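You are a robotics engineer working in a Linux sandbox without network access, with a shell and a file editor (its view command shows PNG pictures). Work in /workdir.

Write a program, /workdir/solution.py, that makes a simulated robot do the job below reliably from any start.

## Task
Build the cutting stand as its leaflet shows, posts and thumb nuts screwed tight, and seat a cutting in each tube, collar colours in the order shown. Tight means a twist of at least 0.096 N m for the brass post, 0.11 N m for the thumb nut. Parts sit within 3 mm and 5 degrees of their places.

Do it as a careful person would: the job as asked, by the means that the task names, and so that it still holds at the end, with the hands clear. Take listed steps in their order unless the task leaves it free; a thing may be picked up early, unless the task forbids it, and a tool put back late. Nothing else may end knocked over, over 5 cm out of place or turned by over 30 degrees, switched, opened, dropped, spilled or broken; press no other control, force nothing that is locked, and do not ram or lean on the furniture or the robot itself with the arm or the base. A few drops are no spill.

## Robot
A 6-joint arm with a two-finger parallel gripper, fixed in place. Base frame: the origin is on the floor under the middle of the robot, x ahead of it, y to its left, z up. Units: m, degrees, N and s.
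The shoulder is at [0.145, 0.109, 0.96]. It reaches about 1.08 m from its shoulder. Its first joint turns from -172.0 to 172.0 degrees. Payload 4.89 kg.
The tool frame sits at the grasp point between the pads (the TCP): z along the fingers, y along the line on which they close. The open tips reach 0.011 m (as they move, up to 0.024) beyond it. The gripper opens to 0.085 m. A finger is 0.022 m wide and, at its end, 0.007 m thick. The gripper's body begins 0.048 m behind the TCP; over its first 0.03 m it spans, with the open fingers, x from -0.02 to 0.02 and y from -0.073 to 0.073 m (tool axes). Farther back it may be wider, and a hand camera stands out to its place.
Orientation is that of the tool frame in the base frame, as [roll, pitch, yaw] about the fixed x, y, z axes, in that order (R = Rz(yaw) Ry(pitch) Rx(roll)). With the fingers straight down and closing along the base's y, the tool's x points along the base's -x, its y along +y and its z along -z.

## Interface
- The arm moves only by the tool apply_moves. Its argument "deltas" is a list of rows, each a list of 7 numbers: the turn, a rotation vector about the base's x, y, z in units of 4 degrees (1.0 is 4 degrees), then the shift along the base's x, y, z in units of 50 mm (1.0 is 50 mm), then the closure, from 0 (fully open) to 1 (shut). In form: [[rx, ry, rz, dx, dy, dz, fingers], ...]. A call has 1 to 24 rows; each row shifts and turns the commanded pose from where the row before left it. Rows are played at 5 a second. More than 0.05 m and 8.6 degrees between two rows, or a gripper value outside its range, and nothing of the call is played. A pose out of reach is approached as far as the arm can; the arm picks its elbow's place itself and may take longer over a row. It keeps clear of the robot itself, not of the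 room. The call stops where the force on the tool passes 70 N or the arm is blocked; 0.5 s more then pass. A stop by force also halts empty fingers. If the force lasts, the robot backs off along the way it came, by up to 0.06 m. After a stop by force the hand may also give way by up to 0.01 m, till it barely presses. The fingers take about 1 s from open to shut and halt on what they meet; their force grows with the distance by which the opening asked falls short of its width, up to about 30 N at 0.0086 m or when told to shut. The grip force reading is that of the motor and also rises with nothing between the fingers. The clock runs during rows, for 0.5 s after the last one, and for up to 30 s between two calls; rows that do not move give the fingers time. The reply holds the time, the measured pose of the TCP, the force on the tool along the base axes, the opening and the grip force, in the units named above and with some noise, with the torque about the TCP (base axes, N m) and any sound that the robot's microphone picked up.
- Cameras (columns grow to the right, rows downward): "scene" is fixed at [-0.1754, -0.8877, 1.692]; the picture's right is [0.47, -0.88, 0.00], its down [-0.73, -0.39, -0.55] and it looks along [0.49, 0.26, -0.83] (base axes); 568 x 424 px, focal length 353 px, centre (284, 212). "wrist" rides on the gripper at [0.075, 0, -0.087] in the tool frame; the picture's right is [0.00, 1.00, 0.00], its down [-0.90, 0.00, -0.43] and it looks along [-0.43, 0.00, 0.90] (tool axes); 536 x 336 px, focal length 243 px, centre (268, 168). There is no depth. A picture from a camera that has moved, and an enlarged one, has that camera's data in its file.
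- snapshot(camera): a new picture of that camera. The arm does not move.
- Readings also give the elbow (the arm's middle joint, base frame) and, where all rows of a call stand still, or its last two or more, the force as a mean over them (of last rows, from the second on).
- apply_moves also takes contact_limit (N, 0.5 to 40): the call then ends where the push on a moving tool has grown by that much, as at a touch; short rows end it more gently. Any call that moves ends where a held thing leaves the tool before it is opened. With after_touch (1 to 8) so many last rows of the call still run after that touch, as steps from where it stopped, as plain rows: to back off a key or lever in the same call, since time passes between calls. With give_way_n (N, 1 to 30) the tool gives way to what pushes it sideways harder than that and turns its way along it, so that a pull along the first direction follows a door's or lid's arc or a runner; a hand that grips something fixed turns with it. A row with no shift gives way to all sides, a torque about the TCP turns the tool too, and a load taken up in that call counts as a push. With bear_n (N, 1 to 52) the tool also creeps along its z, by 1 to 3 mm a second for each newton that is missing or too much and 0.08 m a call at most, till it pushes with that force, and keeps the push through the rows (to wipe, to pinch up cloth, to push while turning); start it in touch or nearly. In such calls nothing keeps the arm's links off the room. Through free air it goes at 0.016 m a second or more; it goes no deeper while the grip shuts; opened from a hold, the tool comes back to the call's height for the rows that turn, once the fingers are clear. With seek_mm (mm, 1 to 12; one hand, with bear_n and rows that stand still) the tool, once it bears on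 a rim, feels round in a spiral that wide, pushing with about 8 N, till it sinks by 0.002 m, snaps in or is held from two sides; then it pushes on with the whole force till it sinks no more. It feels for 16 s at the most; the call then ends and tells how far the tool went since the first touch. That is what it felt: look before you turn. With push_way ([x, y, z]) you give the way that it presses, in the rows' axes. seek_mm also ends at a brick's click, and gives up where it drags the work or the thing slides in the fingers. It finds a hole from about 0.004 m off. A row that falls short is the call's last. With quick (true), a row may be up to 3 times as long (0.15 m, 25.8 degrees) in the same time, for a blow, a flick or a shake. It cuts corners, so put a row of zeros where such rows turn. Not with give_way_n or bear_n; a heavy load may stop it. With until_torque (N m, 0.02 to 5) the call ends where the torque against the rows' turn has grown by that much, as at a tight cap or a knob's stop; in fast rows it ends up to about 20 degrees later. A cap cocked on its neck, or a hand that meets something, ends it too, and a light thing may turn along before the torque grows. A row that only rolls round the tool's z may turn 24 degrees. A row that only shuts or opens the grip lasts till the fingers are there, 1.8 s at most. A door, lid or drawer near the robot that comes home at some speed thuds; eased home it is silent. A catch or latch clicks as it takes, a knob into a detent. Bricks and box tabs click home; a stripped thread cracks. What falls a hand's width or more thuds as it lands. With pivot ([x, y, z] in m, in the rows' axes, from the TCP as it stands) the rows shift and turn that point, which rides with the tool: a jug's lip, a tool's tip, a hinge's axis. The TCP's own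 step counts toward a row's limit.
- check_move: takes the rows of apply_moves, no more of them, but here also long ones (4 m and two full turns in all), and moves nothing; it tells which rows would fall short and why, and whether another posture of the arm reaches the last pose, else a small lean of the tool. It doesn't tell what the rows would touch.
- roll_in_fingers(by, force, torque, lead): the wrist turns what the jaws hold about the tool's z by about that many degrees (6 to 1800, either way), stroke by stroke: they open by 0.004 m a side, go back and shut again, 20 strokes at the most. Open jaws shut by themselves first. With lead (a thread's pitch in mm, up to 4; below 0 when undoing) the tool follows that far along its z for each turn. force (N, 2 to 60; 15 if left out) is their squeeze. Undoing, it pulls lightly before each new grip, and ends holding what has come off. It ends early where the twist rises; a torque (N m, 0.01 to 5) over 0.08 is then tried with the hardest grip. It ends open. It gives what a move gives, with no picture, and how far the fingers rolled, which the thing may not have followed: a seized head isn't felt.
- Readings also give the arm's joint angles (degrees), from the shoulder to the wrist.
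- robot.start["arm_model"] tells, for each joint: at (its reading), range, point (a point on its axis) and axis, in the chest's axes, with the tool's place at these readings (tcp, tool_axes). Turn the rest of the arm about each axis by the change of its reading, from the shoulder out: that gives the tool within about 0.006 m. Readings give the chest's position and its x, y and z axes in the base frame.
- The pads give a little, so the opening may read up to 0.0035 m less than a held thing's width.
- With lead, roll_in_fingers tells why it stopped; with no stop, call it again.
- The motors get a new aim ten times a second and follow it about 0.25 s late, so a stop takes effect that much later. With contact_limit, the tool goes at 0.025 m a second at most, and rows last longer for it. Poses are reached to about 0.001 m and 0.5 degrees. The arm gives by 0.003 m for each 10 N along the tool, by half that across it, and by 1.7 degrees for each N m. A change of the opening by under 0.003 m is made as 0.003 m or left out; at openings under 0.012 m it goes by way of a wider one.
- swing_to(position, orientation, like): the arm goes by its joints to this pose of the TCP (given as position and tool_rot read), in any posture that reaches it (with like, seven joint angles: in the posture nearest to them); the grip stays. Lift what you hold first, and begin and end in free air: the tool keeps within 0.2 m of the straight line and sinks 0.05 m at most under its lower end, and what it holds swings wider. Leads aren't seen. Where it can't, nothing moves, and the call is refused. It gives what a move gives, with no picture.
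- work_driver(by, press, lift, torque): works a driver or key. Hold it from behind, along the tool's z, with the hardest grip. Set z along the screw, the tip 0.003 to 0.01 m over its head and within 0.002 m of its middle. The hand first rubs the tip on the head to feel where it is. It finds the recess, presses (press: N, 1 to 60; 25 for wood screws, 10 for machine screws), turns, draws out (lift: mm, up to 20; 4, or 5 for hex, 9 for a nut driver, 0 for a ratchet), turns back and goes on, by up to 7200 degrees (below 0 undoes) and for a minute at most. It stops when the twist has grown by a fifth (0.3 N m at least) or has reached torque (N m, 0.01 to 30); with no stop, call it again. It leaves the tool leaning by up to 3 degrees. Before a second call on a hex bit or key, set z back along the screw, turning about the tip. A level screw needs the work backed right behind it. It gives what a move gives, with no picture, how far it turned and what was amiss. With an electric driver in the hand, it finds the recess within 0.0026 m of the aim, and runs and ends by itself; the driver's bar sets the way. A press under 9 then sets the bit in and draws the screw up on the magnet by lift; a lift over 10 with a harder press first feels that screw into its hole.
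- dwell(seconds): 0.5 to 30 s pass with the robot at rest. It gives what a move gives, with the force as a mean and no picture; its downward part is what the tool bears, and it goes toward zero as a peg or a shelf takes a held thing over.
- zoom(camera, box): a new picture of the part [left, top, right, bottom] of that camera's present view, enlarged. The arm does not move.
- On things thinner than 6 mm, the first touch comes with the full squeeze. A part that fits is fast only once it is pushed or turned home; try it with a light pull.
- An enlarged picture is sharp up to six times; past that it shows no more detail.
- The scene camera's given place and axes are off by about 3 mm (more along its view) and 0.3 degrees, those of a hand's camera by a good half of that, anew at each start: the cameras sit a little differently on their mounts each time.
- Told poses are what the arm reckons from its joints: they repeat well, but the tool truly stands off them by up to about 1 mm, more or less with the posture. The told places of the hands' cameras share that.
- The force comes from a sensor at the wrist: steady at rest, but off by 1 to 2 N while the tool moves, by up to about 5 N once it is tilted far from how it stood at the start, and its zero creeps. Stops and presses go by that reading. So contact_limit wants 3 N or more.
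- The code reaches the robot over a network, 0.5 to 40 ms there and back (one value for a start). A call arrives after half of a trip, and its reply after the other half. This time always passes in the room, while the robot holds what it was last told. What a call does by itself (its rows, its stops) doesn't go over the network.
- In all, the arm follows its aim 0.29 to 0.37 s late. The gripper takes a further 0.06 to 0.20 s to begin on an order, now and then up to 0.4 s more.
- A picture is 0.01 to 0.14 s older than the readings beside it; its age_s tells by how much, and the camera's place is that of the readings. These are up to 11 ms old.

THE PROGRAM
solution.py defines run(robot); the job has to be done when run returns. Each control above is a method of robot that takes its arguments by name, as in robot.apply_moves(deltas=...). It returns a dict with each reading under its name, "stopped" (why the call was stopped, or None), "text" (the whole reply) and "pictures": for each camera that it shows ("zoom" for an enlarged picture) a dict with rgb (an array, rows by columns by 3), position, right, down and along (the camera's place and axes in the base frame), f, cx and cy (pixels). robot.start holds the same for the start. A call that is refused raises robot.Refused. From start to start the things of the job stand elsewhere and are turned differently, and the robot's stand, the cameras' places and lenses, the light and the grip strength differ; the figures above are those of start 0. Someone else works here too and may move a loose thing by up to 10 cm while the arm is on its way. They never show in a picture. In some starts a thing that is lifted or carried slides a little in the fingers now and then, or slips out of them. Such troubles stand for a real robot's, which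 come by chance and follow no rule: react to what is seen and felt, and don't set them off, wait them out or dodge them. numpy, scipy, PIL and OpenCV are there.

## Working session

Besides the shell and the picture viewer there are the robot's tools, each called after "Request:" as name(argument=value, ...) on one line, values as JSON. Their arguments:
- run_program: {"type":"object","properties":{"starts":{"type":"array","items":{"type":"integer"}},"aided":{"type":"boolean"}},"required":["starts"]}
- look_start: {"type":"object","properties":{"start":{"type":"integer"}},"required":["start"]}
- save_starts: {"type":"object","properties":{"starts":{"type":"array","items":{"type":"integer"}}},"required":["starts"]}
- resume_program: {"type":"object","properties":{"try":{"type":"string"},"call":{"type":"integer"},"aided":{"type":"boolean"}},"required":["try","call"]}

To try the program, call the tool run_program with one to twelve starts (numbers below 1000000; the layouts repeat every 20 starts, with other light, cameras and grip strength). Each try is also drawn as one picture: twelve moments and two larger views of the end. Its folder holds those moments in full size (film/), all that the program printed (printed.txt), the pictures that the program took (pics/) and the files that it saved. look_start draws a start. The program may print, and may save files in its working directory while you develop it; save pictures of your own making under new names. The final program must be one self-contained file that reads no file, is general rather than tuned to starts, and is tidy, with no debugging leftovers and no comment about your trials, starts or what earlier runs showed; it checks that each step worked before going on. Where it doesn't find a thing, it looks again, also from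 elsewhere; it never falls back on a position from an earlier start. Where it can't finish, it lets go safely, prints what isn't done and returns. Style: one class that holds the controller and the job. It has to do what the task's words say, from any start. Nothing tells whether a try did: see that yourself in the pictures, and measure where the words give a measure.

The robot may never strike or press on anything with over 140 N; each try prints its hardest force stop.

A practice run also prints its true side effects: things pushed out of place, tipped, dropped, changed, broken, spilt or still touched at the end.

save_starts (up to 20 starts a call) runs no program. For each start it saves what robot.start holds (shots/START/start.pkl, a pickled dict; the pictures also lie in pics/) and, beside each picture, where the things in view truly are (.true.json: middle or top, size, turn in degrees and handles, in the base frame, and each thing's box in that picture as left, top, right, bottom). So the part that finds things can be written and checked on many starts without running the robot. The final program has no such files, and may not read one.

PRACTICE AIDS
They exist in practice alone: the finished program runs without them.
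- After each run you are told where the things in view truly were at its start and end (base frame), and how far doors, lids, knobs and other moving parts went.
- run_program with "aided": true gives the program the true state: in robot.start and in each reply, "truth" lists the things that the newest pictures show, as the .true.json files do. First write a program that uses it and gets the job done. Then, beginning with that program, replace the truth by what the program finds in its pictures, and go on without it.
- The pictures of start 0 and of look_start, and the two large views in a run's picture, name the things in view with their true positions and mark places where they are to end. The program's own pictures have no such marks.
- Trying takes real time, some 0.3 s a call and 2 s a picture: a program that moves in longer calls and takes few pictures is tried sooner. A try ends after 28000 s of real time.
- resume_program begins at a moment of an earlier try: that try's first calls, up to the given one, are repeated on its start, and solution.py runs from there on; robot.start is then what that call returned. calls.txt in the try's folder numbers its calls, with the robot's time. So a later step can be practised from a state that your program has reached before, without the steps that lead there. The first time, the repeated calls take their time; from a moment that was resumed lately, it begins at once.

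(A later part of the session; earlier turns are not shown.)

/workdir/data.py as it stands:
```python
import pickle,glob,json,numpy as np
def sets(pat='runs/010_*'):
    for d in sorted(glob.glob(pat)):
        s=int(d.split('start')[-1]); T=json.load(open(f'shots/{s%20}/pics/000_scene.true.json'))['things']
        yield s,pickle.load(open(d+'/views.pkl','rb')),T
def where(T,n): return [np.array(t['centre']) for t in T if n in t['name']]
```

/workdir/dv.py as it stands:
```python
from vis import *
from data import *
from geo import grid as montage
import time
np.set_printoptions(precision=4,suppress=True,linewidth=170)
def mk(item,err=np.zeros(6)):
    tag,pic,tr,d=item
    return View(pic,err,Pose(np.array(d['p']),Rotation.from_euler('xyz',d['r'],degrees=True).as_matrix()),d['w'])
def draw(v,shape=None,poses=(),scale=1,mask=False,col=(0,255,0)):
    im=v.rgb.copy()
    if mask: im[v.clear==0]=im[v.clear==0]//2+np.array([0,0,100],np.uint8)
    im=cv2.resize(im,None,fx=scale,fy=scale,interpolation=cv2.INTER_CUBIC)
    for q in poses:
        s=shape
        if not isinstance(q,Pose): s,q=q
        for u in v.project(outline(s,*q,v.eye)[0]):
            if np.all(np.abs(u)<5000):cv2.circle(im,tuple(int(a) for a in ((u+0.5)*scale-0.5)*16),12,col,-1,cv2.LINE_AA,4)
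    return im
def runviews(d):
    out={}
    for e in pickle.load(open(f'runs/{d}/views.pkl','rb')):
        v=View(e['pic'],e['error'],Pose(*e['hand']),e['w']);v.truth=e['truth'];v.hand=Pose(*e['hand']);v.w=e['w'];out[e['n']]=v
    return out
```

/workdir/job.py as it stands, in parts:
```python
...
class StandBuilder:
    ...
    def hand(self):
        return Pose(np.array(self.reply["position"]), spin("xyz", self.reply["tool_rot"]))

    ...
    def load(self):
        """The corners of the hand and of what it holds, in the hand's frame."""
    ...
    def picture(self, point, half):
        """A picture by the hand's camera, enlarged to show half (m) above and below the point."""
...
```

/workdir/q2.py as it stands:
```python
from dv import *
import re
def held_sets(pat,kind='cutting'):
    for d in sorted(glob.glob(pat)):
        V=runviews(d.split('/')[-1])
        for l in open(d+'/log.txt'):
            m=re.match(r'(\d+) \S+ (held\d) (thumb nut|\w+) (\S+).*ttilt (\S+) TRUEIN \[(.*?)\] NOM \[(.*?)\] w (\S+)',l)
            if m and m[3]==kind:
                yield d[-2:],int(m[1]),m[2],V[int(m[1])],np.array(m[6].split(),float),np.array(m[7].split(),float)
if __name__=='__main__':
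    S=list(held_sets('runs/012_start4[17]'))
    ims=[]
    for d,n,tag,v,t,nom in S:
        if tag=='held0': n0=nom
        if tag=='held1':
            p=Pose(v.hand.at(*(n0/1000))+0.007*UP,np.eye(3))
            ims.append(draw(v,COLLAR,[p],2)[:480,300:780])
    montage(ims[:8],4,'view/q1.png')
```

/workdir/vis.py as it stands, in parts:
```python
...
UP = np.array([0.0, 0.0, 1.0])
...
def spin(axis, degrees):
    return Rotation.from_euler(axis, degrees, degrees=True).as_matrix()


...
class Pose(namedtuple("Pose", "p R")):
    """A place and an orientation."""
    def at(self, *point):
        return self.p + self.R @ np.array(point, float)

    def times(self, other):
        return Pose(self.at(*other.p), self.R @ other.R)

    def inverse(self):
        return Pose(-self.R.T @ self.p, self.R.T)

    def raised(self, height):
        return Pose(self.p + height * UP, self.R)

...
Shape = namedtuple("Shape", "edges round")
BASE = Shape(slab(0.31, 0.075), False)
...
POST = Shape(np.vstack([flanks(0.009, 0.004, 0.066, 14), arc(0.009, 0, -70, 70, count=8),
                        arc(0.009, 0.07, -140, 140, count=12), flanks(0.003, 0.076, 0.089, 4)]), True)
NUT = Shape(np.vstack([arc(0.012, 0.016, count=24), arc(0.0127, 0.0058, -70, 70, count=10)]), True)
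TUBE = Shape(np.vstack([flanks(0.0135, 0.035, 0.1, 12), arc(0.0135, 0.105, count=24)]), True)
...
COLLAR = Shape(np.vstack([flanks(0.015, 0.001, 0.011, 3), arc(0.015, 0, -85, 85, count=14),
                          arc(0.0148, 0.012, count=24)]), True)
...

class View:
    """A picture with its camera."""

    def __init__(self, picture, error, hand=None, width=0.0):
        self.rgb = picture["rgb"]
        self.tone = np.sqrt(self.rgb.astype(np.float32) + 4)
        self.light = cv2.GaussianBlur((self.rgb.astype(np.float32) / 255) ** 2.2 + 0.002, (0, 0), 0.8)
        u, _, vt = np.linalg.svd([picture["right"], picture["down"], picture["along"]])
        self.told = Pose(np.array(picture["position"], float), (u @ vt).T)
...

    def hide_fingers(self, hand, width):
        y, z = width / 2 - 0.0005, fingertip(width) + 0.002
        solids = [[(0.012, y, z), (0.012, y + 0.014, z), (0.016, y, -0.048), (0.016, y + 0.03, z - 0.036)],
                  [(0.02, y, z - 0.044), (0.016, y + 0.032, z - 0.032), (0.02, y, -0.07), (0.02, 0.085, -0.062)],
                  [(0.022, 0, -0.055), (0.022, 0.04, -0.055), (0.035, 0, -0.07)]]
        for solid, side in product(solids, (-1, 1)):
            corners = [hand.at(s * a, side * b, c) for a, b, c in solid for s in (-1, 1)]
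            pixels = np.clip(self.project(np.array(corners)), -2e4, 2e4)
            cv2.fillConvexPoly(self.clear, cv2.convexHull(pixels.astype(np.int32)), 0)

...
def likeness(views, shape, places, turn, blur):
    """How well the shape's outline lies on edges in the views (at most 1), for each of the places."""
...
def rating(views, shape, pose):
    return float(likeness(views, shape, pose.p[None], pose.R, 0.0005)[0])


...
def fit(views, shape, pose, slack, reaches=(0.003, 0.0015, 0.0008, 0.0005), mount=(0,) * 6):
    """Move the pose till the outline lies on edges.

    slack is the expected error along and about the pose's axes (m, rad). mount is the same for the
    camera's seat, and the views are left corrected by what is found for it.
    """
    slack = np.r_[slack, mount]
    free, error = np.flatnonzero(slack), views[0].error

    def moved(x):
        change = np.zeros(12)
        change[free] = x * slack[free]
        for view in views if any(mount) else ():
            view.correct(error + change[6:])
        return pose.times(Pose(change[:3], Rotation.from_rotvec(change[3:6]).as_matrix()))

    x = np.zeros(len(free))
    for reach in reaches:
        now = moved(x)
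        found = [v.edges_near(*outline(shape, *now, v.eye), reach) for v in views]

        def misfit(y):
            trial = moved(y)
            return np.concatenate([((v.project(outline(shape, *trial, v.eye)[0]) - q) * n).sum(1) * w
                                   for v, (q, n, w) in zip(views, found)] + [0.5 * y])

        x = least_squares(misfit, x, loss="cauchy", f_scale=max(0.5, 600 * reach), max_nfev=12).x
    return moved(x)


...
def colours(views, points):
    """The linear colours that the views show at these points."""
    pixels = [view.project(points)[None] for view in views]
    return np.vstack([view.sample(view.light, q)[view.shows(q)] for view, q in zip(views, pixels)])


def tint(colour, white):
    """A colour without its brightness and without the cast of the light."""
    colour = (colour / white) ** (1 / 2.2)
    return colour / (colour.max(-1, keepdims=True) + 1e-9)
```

View /workdir/view/q1.png

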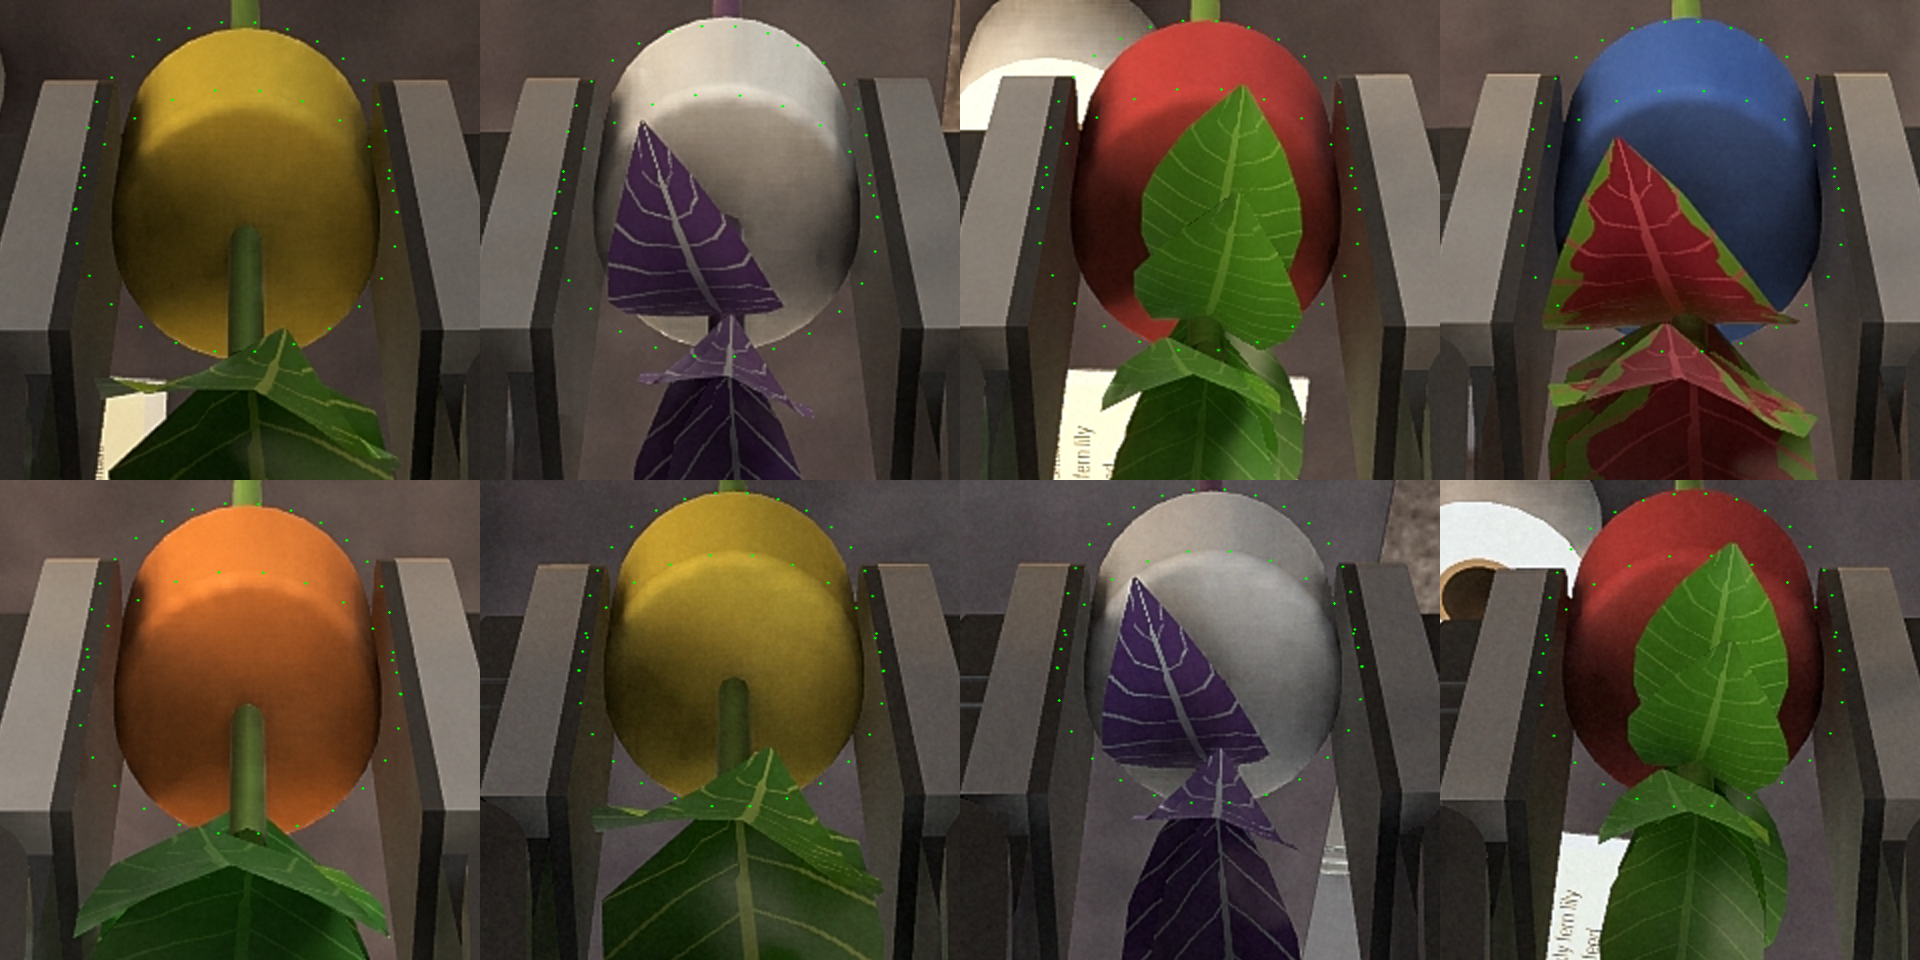

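```bash
cd /workdir && cat > q3.py <<'E'
from q2 import *
def hues(v,pose):
    pts=np.array([pose.at(x,y,z) for x in np.linspace(-0.012,0.012,9) for y in (-0.006,-0.003,0,0.003,0.006) for z in np.linspace(0.006,0.03,9)])
    c=colours([v],pts); return c
res=[]
for d,n,tag,v,t,nom in held_sets('runs/012_start4*'):
    if tag=='held0': n0=nom; R0=v.hand.R
    turn=v.hand.R@np.diag([-1.,1,-1])
    pose=Pose(v.hand.at(*(n0/1000))+0.007*turn[:,2],turn)
    sq=(v.w+0.0008)/0.03
    S=Shape(COLLAR.edges*[1,sq,1,1,sq,1],True)
    places=pose.p-np.arange(-0.003,0.02,0.0007)[:,None]*turn[:,2]
    sc=likeness([v],S,places,turn,0.0005)
    q=fit([v],S,Pose(places[sc.argmax()],turn),(0.001,0.0005,0.002,0,0,0))
    dd=pose.inverse().at(*q.p)*1000
    c=hues(v,pose); c=np.log(c); ch=c-c.mean(1,keepdims=True)
    if tag=='held0': ref=ch
    dist=np.linalg.norm(ch[:,None]-ref[None],axis=2)
    sat=np.linalg.norm(ref,axis=1)>0.5
    keep=np.mean(dist.min(0)[sat]<0.3)
    res.append((d,n,tag,rating([v],S,q),dd.round(1),keep,sat.mean(),np.median(np.linalg.norm(ch-ref,axis=1)),t[2]>60))
for r in res:
    if r[-1] or r[3]<0.55 or abs(r[4]).max()>2.5 or r[5]<0.6: print(r)
H=[r for r in res if not r[-1]]
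print(len(H),np.percentile([r[3] for r in H],[0,5,50]),np.percentile([r[5] for r in H],[0,5,50]),np.percentile([r[7] for r in H],[50,95,100]),np.mean([r[4] for r in H],0),np.std([r[4] for r in H],0))
E
python q3.py | cut -c1-200 | sed 's/np.float[0-9]*//g; s/np.//g'
```

```text
('41', 311, 'held2', 0.5107704471215571, array([ 2. , -1. , -0.4]), (0.9564102564102565), (0.9629629629629629), (0.22086762), False_)
('41', 315, 'held3', 0.5178278590565301, array([ 0.9,  0.6, -0.3]), (0.9923076923076923), (0.9629629629629629), (0.08868651), False_)
('41', 330, 'held1', 0.5273603813619288, array([-0.3,  1.2, -1. ]), (1.0), (0.3333333333333333), (0.09321894), False_)
('41', 334, 'held2', 0.4682739093711793, array([ 1.3, -1.2, -0.8]), (1.0), (0.3333333333333333), (0.1891648), False_)
('41', 355, 'held0', 0.5240919665095799, array([ 0.6,  1. , -1.5]), (1.0), (0.9728395061728395), (0.0), False_)
('41', 357, 'held1', 0.4539400316931875, array([ 0.9,  0.7, -1.3]), (0.9847715736040609), (0.9728395061728395), (0.1376835), False_)
('41', 361, 'held2', 0.5266972709641825, array([ 1.8, -1.1, -1.1]), (1.0), (0.9728395061728395), (0.4384587), False_)
('41', 365, 'held3', 0.4745383621427315, array([ 0.7,  0.6, -1.6]), (0.9644670050761421), (0.9728395061728395), (0.3019307), False_)
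('41', 379, 'held0', 0.404232944629126, array([-0.2,  0.6,  0.2]), (1.0), (0.9555555555555556), (0.0), False_)
('41', 381, 'held1', 0.4578298638269723, array([ 0.4,  0.8, -1. ]), (0.9974160206718347), (0.9555555555555556), (0.16389583), False_)
('41', 385, 'held2', 0.4883896641884996, array([ 1. , -1.2,  0.4]), (1.0), (0.9555555555555556), (0.28420368), False_)
('41', 389, 'held3', 0.4851306221628261, array([-0.4,  0.3, -0.1]), (0.9121447028423773), (0.9555555555555556), (0.31235248), False_)
('41', 404, 'held0', 0.5180974986473968, array([ 0.4,  1.1, -0.2]), (1.0), (0.9827160493827161), (0.0), False_)
('42', 351, 'held2', 0.4920413035839646, array([ 1. ,  0.9, -1.4]), (1.0), (0.3012345679012346), (0.2029199), False_)
('42', 357, 'held3', 0.4079604699451121, array([ 0.5,  0.3, -0.2]), (1.0), (0.3012345679012346), (0.19651376), False_)
('42', 372, 'held1', -0.08782214240608535, array([  4.1,   0.1, -11.2]), (0.0), (0.9876543209876543), (1.8156599), True_)
('42', 375, 'held2', 0.22863174273099257, array([-0.6, -0.9, -4.3]), (0.235), (0.9876543209876543), (1.6972265), True_)
('42', 379, 'held3', 0.03942501133242541, array([  7.3,  -0.5, -11.6]), (0.055), (0.9876543209876543), (1.70649), True_)
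('42', 392, 'held0', 0.5283007999806498, array([ 0.2, -0.4, -0.5]), (1.0), (0.9481481481481482), (0.0), False_)
('42', 397, 'held2', 0.3983180150432612, array([ 0.9,  0.3, -0.2]), (0.9947916666666666), (0.9481481481481482), (0.391201), False_)
('42', 400, 'held3', 0.38831054969204043, array([-0.5,  0.3,  1.8]), (1.0), (0.9481481481481482), (0.34334353), False_)
('43', 325, 'held1', 0.3228044787712952, array([  0.3,   1.6, -14.1]), (0.9947916666666666), (0.9481481481481482), (0.06086306), False_)
('43', 328, 'held2', 0.2272527350442697, array([  2.7,  -0.2, -14.8]), (0.9921875), (0.9481481481481482), (0.13586083), False_)
('43', 351, 'held1', 0.45855798050424323, array([  0.5,   2. , -13.5]), (0.9941860465116279), (0.4246913580246914), (0.07222775), False_)
('43', 354, 'held2', 0.42103423404483686, array([-1. ,  2.1,  0.1]), (1.0), (0.4246913580246914), (0.17146313), False_)
('43', 372, 'held0', 0.27887145010271247, array([  0.8,   1.7, -14.3]), (1.0), (0.9679012345679012), (0.0), False_)
('43', 374, 'held1', 0.29767728674455013, array([  1.3,   2. , -15.5]), (0.9897959183673469), (0.9679012345679012), (0.097623475), False_)
('43', 377, 'held2', 0.38482276393855, array([  0.1,   1.9, -14.4]), (0.9795918367346939), (0.9679012345679012), (0.37678614), False_)
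('43', 381, 'held3', 0.5038809711732399, array([ 0.2, -0.8, -1.6]), (0.9948979591836735), (0.9679012345679012), (0.27380347), False_)
('43', 399, 'held1', 0.5844798599687273, array([ 1.3,  1.8, -2.7]), (1.0), (0.9703703703703703), (0.136355), False_)
('43', 402, 'held2', 0.4488953331259333, array([-0.8,  1.8, -0.7]), (0.9949109414758269), (0.9703703703703703), (0.35150796), False_)
('43', 406, 'held3', 0.538299849744394, array([ 0.3, -0.3, -1.1]), (1.0), (0.9703703703703703), (0.2567963), False_)
('43', 422, 'held1', 0.3224705589873854, array([  0.1,   1.7, -14.5]), (0.9975186104218362), (0.9950617283950617), (0.10271135), False_)
('43', 425, 'held2', 0.5088075099650307, array([-1.5,  1.8, -0.5]), (0.9032258064516129), (0.9950617283950617), (0.15210308), False_)
('44', 324, 'held1', 0.5280974034117996, array([-0.2, -1. , -0.7]), (0.9974358974358974), (0.9629629629629629), (0.05410557), False_)
('44', 327, 'held2', 0.43794733774470557, array([-2.9,  0.1,  7.3]), (0.9974358974358974), (0.9629629629629629), (0.11931576), False_)
('44', 348, 'held0', 0.5096276437097118, array([ 1.1, -1.2, -0.2]), (1.0), (0.32839506172839505), (0.0), False_)
('44', 350, 'held1', 0.1532419974022583, array([  5.1,  -0.3, -20.2]), (0.6917293233082706), (0.32839506172839505), (0.14700378), True_)
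('44', 353, 'held2', 0.12313065778868557, array([ 7.2, -0.2, -6.9]), (0.0), (0.32839506172839505), (0.4208026), True_)
('44', 358, 'held3', -0.009841015268666167, array([ -0.3,  -1.6, -12.7]), (0.0), (0.32839506172839505), (0.20072556), True_)
('44', 376, 'held0', 0.5295867997204263, array([ 0.7, -1. , -2. ]), (1.0), (0.9728395061728395), (0.0), False_)
('44', 381, 'held2', 0.2920762866397722, array([ 1. , -0.8,  0.3]), (0.9974619289340102), (0.9728395061728395), (0.2722676), False_)
('44', 385, 'held3', 0.5152723668664911, array([-0.6, -0.1,  2.9]), (0.9847715736040609), (0.9728395061728395), (0.32509965), False_)
('44', 398, 'held0', 0.5035598107495953, array([ 0.6, -1.3, -0.9]), (1.0), (0.9333333333333333), (0.0), False_)
('44', 400, 'held1', 0.4753567682815602, array([ 0.2, -1.3, -1. ]), (1.0), (0.9333333333333333), (0.11839001), False_)
('44', 406, 'held3', 0.5095918931315414, array([ 2.1, -0. , -1.8]), (1.0), (0.9333333333333333), (0.19039251), False_)
('44', 421, 'held0', 0.5296157813499567, array([ 0.4, -0.7, -1.4]), (1.0), (0.980246913580247), (0.0), False_)
('45', 300, 'held0', 0.5481273307332104, array([-0.9,  0.4, -1.8]), (1.0), (0.9654320987654321), (0.0), False_)
('45', 308, 'held3', 0.5479295189012094, array([ 0.5, -0.2, -1.5]), (0.9974424552429667), (0.9654320987654321), (0.24812376), False_)
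('45', 322, 'held0', 0.5273831518415939, array([-0.2,  0.1, -1.5]), (1.0), (0.3654320987654321), (0.0), False_)
('45', 327, 'held2', 0.5211573430717555, array([ 1. , -0.2, -2.1]), (1.0), (0.3654320987654321), (0.17168719), False_)
('45', 349, 'held1', 0.4999596449610157, array([ 0.6,  0.6, -1.1]), (0.9874055415617129), (0.980246913580247), (0.120524384), False_)
('45', 368, 'held0', 0.5128742656423712, array([-0.2,  0.9, -0.5]), (1.0), (0.9481481481481482), (0.0), False_)
('45', 370, 'held1', 0.5010164351991614, array([-0.9,  0. ,  0.8]), (0.9973958333333334), (0.9481481481481482), (0.14472225), False_)
('45', 373, 'held2', 0.5447069815633081, array([ 0.7, -0.6,  0.5]), (0.9713541666666666), (0.9481481481481482), (0.26318544), False_)
('45', 376, 'held3', 0.48845638585554824, array([ 0.8, -0.9,  0.1]), (0.9869791666666666), (0.9481481481481482), (0.1874003), False_)
('47', 345, 'held2', 0.16287244908562282, array([-3.6,  1.9,  3.5]), (1.0), (0.3851851851851852), (0.2567986), False_)
('47', 349, 'held3', 0.4794953430663887, array([-1.3,  1.4, -0.5]), (1.0), (0.3851851851851852), (0.26025447), False_)
('47', 370, 'held2', 0.4902408676012348, array([-2.4,  1.3,  1.7]), (0.985), (0.9876543209876543), (0.35162112), False_)
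('47', 392, 'held0', 0.574701530318214, array([-2.1,  0. ,  4.9]), (1.0), (0.945679012345679), (0.0), False_)
('48', 298, 'held0', 0.4995091456915134, array([0.9, 1. , 0.1]), (1.0), (0.9777777777777777), (0.0), False_)
('48', 303, 'held2', 0.43693332135625473, array([-0.4, -0.3,  0.1]), (0.9823232323232324), (0.9777777777777777), (0.18363737), False_)
('48', 307, 'held3', 0.516101581209252, array([-0.4, -0.7, -0.1]), (0.9974747474747475), (0.9777777777777777), (0.21488309), False_)
('48', 323, 'held0', 0.47108373228445927, array([ 0.5,  0.3, -1.1]), (1.0), (0.34814814814814815), (0.0), False_)
('48', 325, 'held1', 0.5473329726001185, array([ 1. ,  0.6, -1.3]), (1.0), (0.34814814814814815), (0.041714687), False_)
('48', 328, 'held2', 0.36914298362854, array([-0.4, -0.5, -1.1]), (1.0), (0.34814814814814815), (0.17461188), False_)
('48', 332, 'held3', 0.34822284201045506, array([-0.2, -0.6, -1.1]), (1.0), (0.34814814814814815), (0.21007097), False_)
('48', 351, 'held0', 0.46715816590612735, array([ 1.5,  0.7, -2.4]), (1.0), (0.9753086419753086), (0.0), False_)
('48', 353, 'held1', 0.5080650307062963, array([ 2. ,  0.5, -2.5]), (1.0), (0.9753086419753086), (0.10911841), False_)
('48', 356, 'held2', 0.4794204731717968, array([ 0.4, -0.3, -2.3]), (1.0), (0.9753086419753086), (0.3483072), False_)
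('48', 359, 'held3', 0.46019426530873603, array([ 0.4, -0.6, -2.3]), (1.0), (0.9753086419753086), (0.2710748), False_)
('48', 392, 'held0', 0.4583589069662169, array([-0.7,  0.2,  3.5]), (1.0), (0.9580246913580247), (0.0), False_)
('48', 394, 'held1', 0.5170630657743642, array([-1.7,  0.1,  4.8]), (1.0), (0.9580246913580247), (0.10898604), False_)
('48', 397, 'held2', 0.3655702896839815, array([-0. , -0.5, -1.7]), (0.9922680412371134), (0.9580246913580247), (0.21726601), False_)
('48', 400, 'held3', 0.34653281318054485, array([-0.1, -0.3, -1.6]), (0.9948453608247423), (0.9580246913580247), (0.2477246), False_)
('48', 414, 'held0', 0.47363076280724326, array([ 1.3,  0.3, -1.4]), (1.0), (0.9901234567901235), (0.0), False_)
('48', 416, 'held1', 0.5080503527082388, array([ 1.4,  0.5, -1.6]), (1.0), (0.9901234567901235), (0.067959905), False_)
124 [0.1629 0.3264 0.5289] [0.9032 0.9731 1.    ] [0.1266 0.3476 0.4385] [ 0.2863  0.2685 -1.4556] [1.0021 0.8701 3.4887]
```

```bash
cd /workdir && cat > q4.py <<'E'
from q2 import *
for d in ('012_start41','012_start43','012_start44'):
    V=runviews(d)
    rel=np.array([v.hand.inverse().times(v.told).p for v in V.values()])*1000
    w=np.array([v.told.p-v.hand.at(0.075,0,-0.087) for v in V.values()])*1000
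    rot=np.array([Rotation.from_matrix(v.hand.R.T@v.told.R@(list(V.values())[0].hand.R.T@list(V.values())[0].told.R).T).as_rotvec(degrees=True) for v in V.values()])
    print(d,'hand frame mean',rel.mean(0),'sd',rel.std(0),'world',w.mean(0),'sd',w.std(0),'rot sd',rot.std(0),'err',list(V.values())[-1].error*1000)
E
python q4.py
```

```text
012_start41 hand frame mean [ 75.4247  -0.2939 -85.9233] sd [0.7402 0.7428 0.199 ] world [-1.057   0.3846 -1.101 ] sd [0.187  0.1517 0.1733] rot sd [0.037  0.0357 0.0306] err [-0.0105 -0.5217  2.8221  0.0848 -1.1805  2.4507]
012_start43 hand frame mean [ 75.6214   0.2953 -85.7888] sd [0.6204 0.8584 0.1781] world [-0.7061  0.9933 -1.234 ] sd [0.1769 0.1738 0.156 ] rot sd [0.0395 0.0475 0.0322] err [ 1.3188  0.3577  1.0136 -0.6724  1.0329 -2.1359]
012_start44 hand frame mean [ 74.4162  -0.194  -85.8179] sd [0.6377 0.6725 0.1458] world [ 0.5362 -0.9554 -1.1714] sd [0.1706 0.1841 0.1437] rot sd [0.0363 0.036  0.0289] err [ 1.0788  0.0203 -2.4197 -0.0664 -3.5425 -0.7277]
```

```bash
cd /workdir && cp vis.py vis_old.py && cp job.py job_old.py && python - <<'E'
s=open('vis.py').read()
old=s[s.index("class View:"):s.index("    def hide_fingers")]
new='''def camera_pose(picture):
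    u, _, vt = np.linalg.svd([picture["right"], picture["down"], picture["along"]])
    return Pose(np.array(picture["position"], float), (u @ vt).T)


def hidden(points, eye, box):
    """Which of the points lie behind the box, a pose with two opposite corners, as seen from eye."""
    pose, corners = box
    crossings = (np.array(corners) - pose.inverse().at(*eye))[:, None] / ((points - eye) @ pose.R + 1e-12)
    enter, leave = crossings.min(0).max(1), crossings.max(0).min(1)
    return (enter < leave) & (enter < 0.995) & (leave > 0)


class View:
    """A picture with its camera, which has the pose mount in the frame of its carrier."""

    def __init__(self, picture, carrier, mount, width=None):
        self.rgb = picture["rgb"]
        self.tone = np.sqrt(self.rgb.astype(np.float32) + 4)
        self.light = cv2.GaussianBlur((self.rgb.astype(np.float32) / 255) ** 2.2 + 0.002, (0, 0), 0.8)
        self.f, self.centre = picture["f"], np.array([picture["cx"], picture["cy"]]) - 0.5
        self.carrier = carrier
        self.remount(mount)
        self.clear = np.zeros(self.rgb.shape[:2], np.uint8)
        self.clear[3:-3, 3:-3] = 1
        if width is not None:
            self.hide_fingers(carrier, width)

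    def remount(self, mount):
        self.mount = mount
        self.eye, self.axes = self.carrier.times(mount)

'''
s=s.replace(old,new)
old=s[s.index("    slack = np.r_[slack, mount]"):s.index("    x = np.zeros(len(free))")]
new='''    slack = np.r_[slack, mount]
    free, seat = np.flatnonzero(slack), views[0].mount

    def moved(x):
        change = np.zeros(12)
        change[free] = x * slack[free]
        for view in views if any(mount) else ():
            view.remount(seat.nudged(change[6:]))
        return pose.nudged(change[:6])

'''
s=s.replace(old,new)
s=s.replace('''    def raised(self, height):''','''    def nudged(self, change):
        """Shifted along and turned (rad) about its own axes."""
        return self.times(Pose(change[:3], Rotation.from_rotvec(change[3:]).as_matrix()))

    def turned(self, degrees):
        return Pose(self.p, self.R @ spin("z", degrees))

    def raised(self, height):''')
open('vis.py','w').write(s)
s=open('dv.py').read()
s=s[:s.index("def runviews")]+'''def runviews(d):
    out={}
    E=pickle.load(open(f'runs/{d}/views.pkl','rb'))
    for e in E:
        hand=Pose(*e['hand'])
        if 'mount' in e: m=Pose(*E[-1]['mount'])
        else: m=Pose(*E[0]['hand']).inverse().times(camera_pose(E[0]['pic']))
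        v=View(e['pic'],hand,m,e['w']);v.truth=e['truth'];v.hand=hand;v.w=e['w'];out[e['n']]=v;v.held=e.get('held')
    if 'mount' not in E[0]:
        l=next(l for l in open(f'runs/{d}/log.txt') if ' base ' in l)
        import re
        m=re.match(r'(\\d+) \\S+ base \\S+ \\[(.*?)\\] yaw (\\S+)',l)
        vs=[out[n] for n in sorted(out) if n<=int(m[1])][6:]
        pose=fit(vs,BASE,Pose(np.array(m[2].split(),float),spin('z',float(m[3]))),(0.005,0.005,0.005,0,0,0.02),(0.006,0.004,0.002,0.001,0.0006),(0.002,0.002,0.002,0.004,0.004,0.004))
        for v in out.values(): v.remount(vs[0].mount); v.base=pose
    return out
'''
open('dv.py','w').write(s)
E
cat > q5.py <<'E'
from q2 import *
H={"post":(POST,0.0455,0.002,'post'),"thumb nut":(NUT,0.008,0.002,'nut'),"tube":(TUBE,0.0525,0.002,'glass')}
for d in sorted(glob.glob('runs/012_*')):
    V=runviews(d.split('/')[-1]); ns=sorted(V); base=V[ns[0]].base
    old=[];new=[];hy=[]
    for l in open(d+'/log.txt'):
        m=re.match(r'(\d+) \S+ over (thumb nut|\w+) \S+ \[(.*?)\].*ERR \[(.*?)\]',l)
        if m and m[2] in H:
            n=int(m[1]); S,h,rest,_=H[m[2]]; p=np.array(m[3].split(),float); e=np.array(m[4].split(),float)
            t=p+h*UP-e/1000
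            q=fit([V[ns[ns.index(n)-1]],V[n]],S,Pose(np.r_[p[:2],base.p[2]+rest],np.eye(3)),(0.003,0.003,0,0,0,0))
            old.append(e);new.append((q.p+h*UP-t)*1000)
        m=re.match(r'(\d+) \S+ held\d (thumb nut|post) \S+ \[(.*?)\]',l)
        if m:
            v=V[int(m[1])]; q=fit([v],H[m[2]][0],Pose(np.array(m[3].split(),float),np.eye(3)),(0.003,0.003,0.002,0,0,0))
            hy.append(v.hand.inverse().at(*q.p)[1]*1000)
    print(d[-2:],'basez %.4f'%base.p[2],'old',np.mean(old,0).round(1),'new',np.mean(new,0).round(1),np.std(new,0).round(1),'inhand y %.2f %.2f'%(np.mean(hy),np.std(hy)))
E
python q5.py
```

```text
41 basez 0.7717 old [-7.4  7.2 -1.4] new [-6.   6.9  0.1] [19.2 19.8  0.2] inhand y 0.14 0.13
42 basez 0.7723 old [ 2.   8.9 -1.6] new [1.3 9.1 0.6] [ 3.7 25.3  0.2] inhand y 0.56 0.23
43 basez 0.7715 old [-0.1  1.8 -1.2] new [ 0.8  0.8 -0.1] [0.5 0.5 0.2] inhand y 0.99 0.16
44 basez 0.7734 old [-5.9  5.4 -0.2] new [-6.8  6.1  1.8] [19.1 19.8  0.2] inhand y -0.28 0.14
45 basez 0.7714 old [-0.3 -0.  -0.9] new [ 0.1  0.2 -0.2] [0.5 0.3 0.2] inhand y 0.15 0.15
47 basez 0.7724 old [ 0.6  0.8 -0.6] new [-0.  -0.1  0.8] [0.4 0.2 0.2] inhand y 0.26 0.24
48 basez 0.7728 old [-0.3  0.2  0.3] new [ 0.4 -0.8  1.2] [0.4 0.4 0.2] inhand y -0.33 0.30
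59 basez 0.7722 old [-1.5 -1.2 -1.3] new [-1.2 -0.2  0.7] [0.3 0.3 0. ] inhand y -0.25 0.36
```

```bash
cd /workdir && cat > q3.py <<'E'
from q2 import *
res=[];white={}
for d,n,tag,v,t,nom in held_sets('runs/012_start4*'):
    if d not in white:
        V=runviews('012_start'+d); vs=[V[k] for k in sorted(V)[6:12]]
        white[d]=np.median(colours(vs,np.array([v.base.at(x,y,0) for x in np.linspace(-0.12,0.12,13) for y in (-0.026,0.026)])),0)
    if tag=='held0': n0=nom
    turn=v.hand.R@np.diag([-1.,1,-1])
    pose=Pose(v.hand.at(*(n0/1000))+0.007*turn[:,2],turn)
    pts=np.array([pose.at(0,y,z) for y in (-0.003,0,0.003) for z in np.linspace(0.03,0.05,12)])
    c=tint(colours([v],pts),white[d]).astype(np.float32)
    h,s,_=cv2.cvtColor(c[None],cv2.COLOR_RGB2HSV)[0].T
    share=np.mean((s>0.3)&(np.abs(h-32)>26))
    S=Shape(COLLAR.edges*[1,.85,1,1,.85,1],True)
    places=pose.p-np.arange(-0.004,0.008,0.0005)[:,None]*turn[:,2]
    sc=likeness([v],S,places,turn,0.0005)
    q=fit([v],S,Pose(places[sc.argmax()],turn),(0,0.0005,0.002,0,0,0))
    dd=pose.inverse().at(*q.p)*1000
    res.append((d,n,tag,round(rating([v],S,q),2),dd.round(1).tolist(),round(float(share),2),len(c),bool(t[2]>60)))
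for r in res:
    if r[-1] or r[5]<0.6: print(r)
H=[r for r in res if not r[-1]]
print(len(H),np.percentile([r[3] for r in H],[0,5,50]),np.percentile([r[5] for r in H],[0,5,50]),min(r[6] for r in H),np.mean([r[4] for r in H],0),np.std([r[4] for r in H],0))
E
python q3.py | cut -c1-200 | head -30
```

```text
('42', 372, 'held1', 0.04, [0.0, 0.2, -4.0], 0.0, 36, True)
('42', 375, 'held2', 0.36, [0.0, 0.1, -2.8], 0.0, 36, True)
('42', 379, 'held3', 0.22, [-0.0, 0.3, -0.7], 0.14, 36, True)
('44', 348, 'held0', 0.57, [0.0, -0.6, 4.0], 0.53, 36, False)
('44', 350, 'held1', 0.01, [0.0, 0.2, -7.3], 0.0, 36, True)
('44', 353, 'held2', 0.29, [0.0, 0.1, 6.6], 0.0, 36, True)
('44', 358, 'held3', 0.03, [0.0, 0.5, 2.8], 0.08, 36, True)
('47', 345, 'held2', 0.42, [0.0, 0.1, -0.8], 0.53, 36, False)
124 [0.28 0.34 0.53] [0.53 0.72 0.97] 36 [0.     0.1306 1.3008] [0.     0.4703 1.6248]
```

```bash
cd /workdir && python - <<'E'
import re,glob,numpy as np,collections
D=collections.defaultdict(list)
for f in glob.glob('runs/012_*/log.txt'):
    for l in open(f):
        m=re.match(r'\d+ \S+ (lowered|sought|pushed) (thumb nut|\w+) \[(.*?)\]',l)
        if m: D[m[1],m[2]].append(round(float(m[3].split()[2])*1000,1))
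        m=re.match(r'\d+ \S+ (placed|held[123]|close|over) (thumb nut|\w+) (\S+) \[',l)
        if m: D[m[1][:4],m[2]].append(float(m[3]))
for k in sorted(D): print(k,len(D[k]),sorted(D[k]) if k[0] in('sought','pushed') else np.percentile(D[k],[0,10,50,90,100]).round(2))
E
```

```text
('clos', 'cutting') 34 [0.49 0.52 0.66 0.7  0.71]
('clos', 'post') 16 [0.79 0.83 0.86 0.88 0.93]
('clos', 'rail') 8 [0.82 0.82 0.84 0.87 0.87]
('clos', 'thumb nut') 15 [0.7  0.7  0.75 0.82 0.85]
('clos', 'tube') 37 [0.35 0.71 0.78 0.82 0.85]
('held', 'cutting') 96 [-0.    0.22  0.4   0.54  0.65]
('held', 'post') 48 [0.57 0.74 0.81 0.86 0.91]
('held', 'rail') 22 [0.28 0.7  0.78 0.83 0.87]
('held', 'thumb nut') 42 [0.64 0.73 0.81 0.88 0.94]
('held', 'tube') 105 [0.26 0.53 0.7  0.8  0.87]
('lowered', 'cutting') 31 [-3.3 -2.6 -1.1 -0.2  4.1]
('lowered', 'post') 16 [ 3.4   3.8   4.1  10.55 12.  ]
('lowered', 'rail') 7 [-0.5  -0.5  -0.2   4.12 10.3 ]
('lowered', 'thumb nut') 14 [4.9  5.29 5.95 9.04 9.2 ]
('lowered', 'tube') 35 [-4.2  -4.06 -0.5   0.28 25.3 ]
('over', 'cutting') 34 [0.54 0.64 0.72 0.77 0.83]
('over', 'post') 16 [0.8  0.8  0.84 0.86 0.89]
('over', 'rail') 8 [0.85 0.86 0.88 0.9  0.91]
('over', 'thumb nut') 15 [-0.05  0.8   0.86  0.88  0.9 ]
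('over', 'tube') 37 [0.12 0.63 0.71 0.76 0.79]
('plac', 'cutting') 31 [0.19 0.58 0.69 0.74 0.77]
('plac', 'post') 16 [0.79 0.82 0.84 0.91 0.92]
('plac', 'rail') 7 [0.81 0.82 0.84 0.87 0.87]
('plac', 'thumb nut') 14 [0.62 0.65 0.78 0.86 0.88]
('plac', 'tube') 35 [0.51 0.56 0.59 0.65 0.68]
('pushed', 'cutting') 1 [3.1]
('pushed', 'rail') 1 [10.3]
('pushed', 'tube') 2 [-0.1, 0.1]
('sought', 'cutting') 1 [-1.3]
('sought', 'post') 3 [3.5, 3.6, 3.8]
('sought', 'rail') 1 [-0.8]
('sought', 'thumb nut') 4 [4.0, 5.3, 5.3, 5.9]
```

```bash
cd /workdir && grep -H -E "lowered tube" runs/012_*/log.txt | awk '{gsub(/[][]/," ");print}' | awk '$7<-0.0025 || $7>0.001' | cut -c10-110; grep -H -B3 -A2 -E "over (tube|thumb nut) (0.[012]|-)" runs/012_*/log.txt | grep -v stock | cut -c10-190 | head -20; grep -H -E "placed cutting 0.[0-4]" runs/012_*/log.txt | cut -c10-150;  grep -H -E "held. (tube|rail) 0.[0-4]" runs/012_*/log.txt | cut -c10-220
```

```text
start41/log.txt:218 852.5 lowered tube  -0.0004 -0.0003 -0.0042   0.1, -0.1, 0.2 
start41/log.txt:264 912.6 lowered tube  -0.0001 -0.     -0.0038   -0.3, -0.2, 0.1 
start42/log.txt:285 934.2 lowered tube  -0.     -0.0004 -0.0026   1.3, -0.1, 0.2 
start43/log.txt:236 870.0 lowered tube   0.0002  0.0002 -0.0038   0.1, -0.2, 0.7 
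start43/log.txt:282 928.9 lowered tube   0.0003 -0.0002 -0.0041   -0.3, -1.0, 0.4 
start44/log.txt:198 804.8 lowered tube  -0.001  -0.0004  0.004    -1.1, 0.7, -0.9 
start44/log.txt:305 945.0 lowered tube  -0.0002  0.0002  0.0253   -1.5, 0.5, -1.0 
start45/log.txt:195 799.4 lowered tube   0.0004  0.0004 -0.0037   0.0, 0.0, 2.5 
start45/log.txt:288 916.8 lowered tube   0.0003 -0.0001 -0.004    0.1, -0.2, 1.4 
start47/log.txt:236 874.0 lowered tube   0.0004 -0.0002 -0.0042   -0.1, -0.6, 0.4 
start47/log.txt:263 908.6 lowered tube  -0.0001 -0.0001 -0.0042   -0.9, -0.4, 0.4 
start48/log.txt:187 809.3 lowered tube  -0.0001  0.0003 -0.0037   -0.5, -0.1, -0.7 
start41/log.txt-188 813.9 lowered tube [ 0.0001  0.0002 -0.0002] [-0.6, 0.2, 1.1]
start41/log.txt-191 816.0 placed tube 0.587 [ 0.2743 -0.5933  0.7622] yaw -64.6 tilt 0.0 ERR [-1.7  0.7 -2.3] tyaw -155.0 ttilt 0
start41/log.txt-193 819.2 close tube 0.352 [ 0.4068 -0.3187  0.7722] yaw 0.0 tilt 0.0 ERR [-63.2  67.3  -1.3] tyaw -134.0 ttilt 0
start41/log.txt:195 822.4 over tube 0.164 [ 0.4056 -0.3193  0.7722] yaw 0.0 tilt 0.0 ERR [-64.4  66.7  -1.3] tyaw -134.0 ttilt 0
start41/log.txt-197 825.3 close tube 0.814 [ 0.4683 -0.3852  0.7722] yaw 0.0 tilt 0.0 ERR [-1.7  0.8 -1.3] tyaw -134.0 ttilt 0
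start41/log.txt-199 828.4 over tube 0.749 [ 0.4682 -0.3851  0.7722] yaw 0.0 tilt 0.0 ERR [-1.8  0.9 -1.3] tyaw -134.0 ttilt 0

start42/log.txt-119 380.2 placed rail 0.842 [ 0.3715 -0.726   0.8521] yaw -120.1 tilt 0.0 ERR [ 1.5  0.  -1.9] tyaw -120.0 ttilt 0
start42/log.txt-121 387.4 close thumb nut 0.775 [ 0.0492 -0.7932  0.7721] yaw 0.0 tilt 0.0 ERR [ 1.2 -0.2 -1.9] tyaw -135.0 ttilt 0
start42/log.txt:123 390.9 over thumb nut -0.048 [ 0.0493 -0.7932  0.7721] yaw 0.0 tilt 0.0 ERR [13.3 84.8 -1.9] tyaw -136.0 ttilt 0
start42/log.txt-125 394.2 close thumb nut 0.854 [ 0.1129 -0.8566  0.7721] yaw 0.0 tilt 0.0 ERR [ 0.9  0.4 -1.9] tyaw -135.0 ttilt 0
start42/log.txt-127 397.6 over thumb nut 0.848 [ 0.1129 -0.8567  0.7721] yaw 0.0 tilt 0.0 ERR [ 0.9  0.3 -1.9] tyaw -135.0 ttilt 0

start44/log.txt-199 806.2 pushed tube [-0.0008 -0.0001 -0.0001] [-1.0, 0.2, 0.6]
start44/log.txt-202 808.3 placed tube 0.572 [ 0.4913 -0.6277  0.7634] yaw -136.1 tilt 0.0 ERR [ 1.3 -0.7 -0.1] tyaw 133.0 ttilt 0
start44/log.txt-204 813.4 close tube 0.351 [ 0.4497 -0.367   0.7734] yaw 0.0 tilt 0.0 ERR [-63.3  65.   -0.1] tyaw -134.0 ttilt 0
start44/log.txt:206 816.4 over tube 0.121 [ 0.4497 -0.367   0.7734] yaw 0.0 tilt 0.0 ERR [-63.3  65.   -0.1] tyaw -134.0 ttilt 0
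start44/log.txt-208 819.3 close tube 0.800 [ 0.5126 -0.4338  0.7734] yaw 0.0 tilt 0.0 ERR [-0.4 -1.8 -0.1] tyaw -134.0 ttilt 0
start44/log.txt-210 822.5 over tube 0.682 [ 0.513  -0.4336  0.7734] yaw 0.0 tilt 0.0 ERR [-0.  -1.6 -0.1] tyaw -134.0 ttilt 0
start42/log.txt:383 1076.2 placed cutting 0.192 [ 0.3734 -0.7237  0.8671] yaw -120.4 tilt 0.0 ERR [-25.6 -41.7  -2.9] tyaw -121.0 ttilt 0
start44/log.txt:362 1035.5 placed cutting 0.201 [ 0.4561 -0.6624  0.8684] yaw -136.2 tilt 0.0 ERR [-34.9 -35.4  -2.6] tyaw -137.0 ttilt 0
start41/log.txt:256 898.1 held1 tube 0.478 [ 0.5588 -0.4709  0.8492] yaw -43.5 tilt 0.6 ERR [ -1.6   1.5 -39.3] tyaw -134.0 ttilt 1 TRUEIN [-1.8 -0.2 63.2] NOM [-0.2  0.3 65. ] w 0.0268
start41/log.txt:259 902.6 held2 tube 0.499 [ 0.326  -0.6785  0.9223] yaw -154.4 tilt 2.3 ERR [ -3.7  -1.7 -52.3] tyaw 115.0 ttilt 0 TRUEIN [-2.1  0.2 63.2] NOM [ -0.2   0.1 102.5] w 0.0268
start42/log.txt:281 924.8 held2 tube 0.499 [ 0.3587 -0.7142  0.9423] yaw -30.2 tilt 0.5 ERR [  0.3   0.7 -33.2] tyaw -113.0 ttilt 0 TRUEIN [ 0.6 -0.2 62.9] NOM [  0.5  -0.  104.4] w 0.0267
start43/log.txt:106 375.5 held2 rail 0.279 [ 0.3451 -0.6023  0.9597] yaw -167.1 tilt 0.2 ERR [ -0.9  -0.4 -10.3] tyaw 13.0 ttilt 0 TRUEIN [-0.4  0.2 12.5] NOM [ 0.4 -0.  14. ] w 0.044
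start45/log.txt:194 794.7 held3 tube 0.261 [ 0.1577 -0.6752  0.824 ] yaw 179.9 tilt 0.4 ERR [  0.3   1.8 -44.5] tyaw 104.0 ttilt 1 TRUEIN [-0.9  1.2 62.9] NOM [-0.2 -0.2 72.5] w 0.0268
start47/log.txt:211 837.2 held3 tube 0.427 [ 0.5044 -0.6003  0.8721] yaw -139.5 tilt 4.0 ERR [ 10.5   7.5 -28.5] tyaw 132.0 ttilt 1 TRUEIN [-0.4 -0.7 64.2] NOM [  0.4  -0.  105.9] w 0.0268
```

```bash
cd /workdir && grep -E "nut" runs/012_start42/log.txt | grep -E "stock|close|over" | cut -c1-200; cat > q1.py <<'E'
from dv import *
V=runviews('012_start42')
ns=[n for n in sorted(V) if n in(121,123,125) or 150<n<175]
print(ns)
ims=[draw(V[n]) for n in ns[:3]+ns[-6:]]
montage(ims,3,'view/q1.png')
print([(t['name'],t['centre']) for n in ns for t in V[n].truth if 'nut' in t['name']][:8])
E
python q1.py | cut -c1-500
```

```text
119 380.2 stock ('thumb nut', None) [(0.78, array([ 0.0489, -0.7931,  0.7721])), (0.71, array([ 0.1124, -0.8569,  0.7721]))]
121 387.4 close thumb nut 0.775 [ 0.0492 -0.7932  0.7721] yaw 0.0 tilt 0.0 ERR [ 1.2 -0.2 -1.9] tyaw -135.0 ttilt 0
123 390.9 over thumb nut -0.048 [ 0.0493 -0.7932  0.7721] yaw 0.0 tilt 0.0 ERR [13.3 84.8 -1.9] tyaw -136.0 ttilt 0
125 394.2 close thumb nut 0.854 [ 0.1129 -0.8566  0.7721] yaw 0.0 tilt 0.0 ERR [ 0.9  0.4 -1.9] tyaw -135.0 ttilt 0
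127 397.6 over thumb nut 0.848 [ 0.1129 -0.8567  0.7721] yaw 0.0 tilt 0.0 ERR [ 0.9  0.3 -1.9] tyaw -135.0 ttilt 0
162 592.5 stock ('thumb nut', None) [(0.75, array([ 0.037 , -0.8779,  0.7721]))]
164 598.1 close thumb nut 0.726 [ 0.037  -0.8782  0.7721] yaw 0.0 tilt 0.0 ERR [ 1.  -0.2 -1.9] tyaw -136.0 ttilt 0
166 601.5 over thumb nut 0.874 [ 0.0372 -0.878   0.7721] yaw 0.0 tilt 0.0 ERR [ 1.2  0.  -1.9] tyaw -136.0 ttilt 0
[121, 123, 125, 152, 154, 156, 158, 160, 162, 164, 166, 171, 173]
[('thumb nut', [0.048, -0.793, 0.782]), ('thumb nut', [0.112, -0.857, 0.782]), ('thumb nut', [0.036, -0.878, 0.782]), ('thumb nut', [0.112, -0.857, 0.782]), ('thumb nut', [0.036, -0.878, 0.782]), ('thumb nut', [0.112, -0.857, 0.782]), ('thumb nut', [0.036, -0.878, 0.782]), ('thumb nut', [0.441, -0.604, 0.862])]
```

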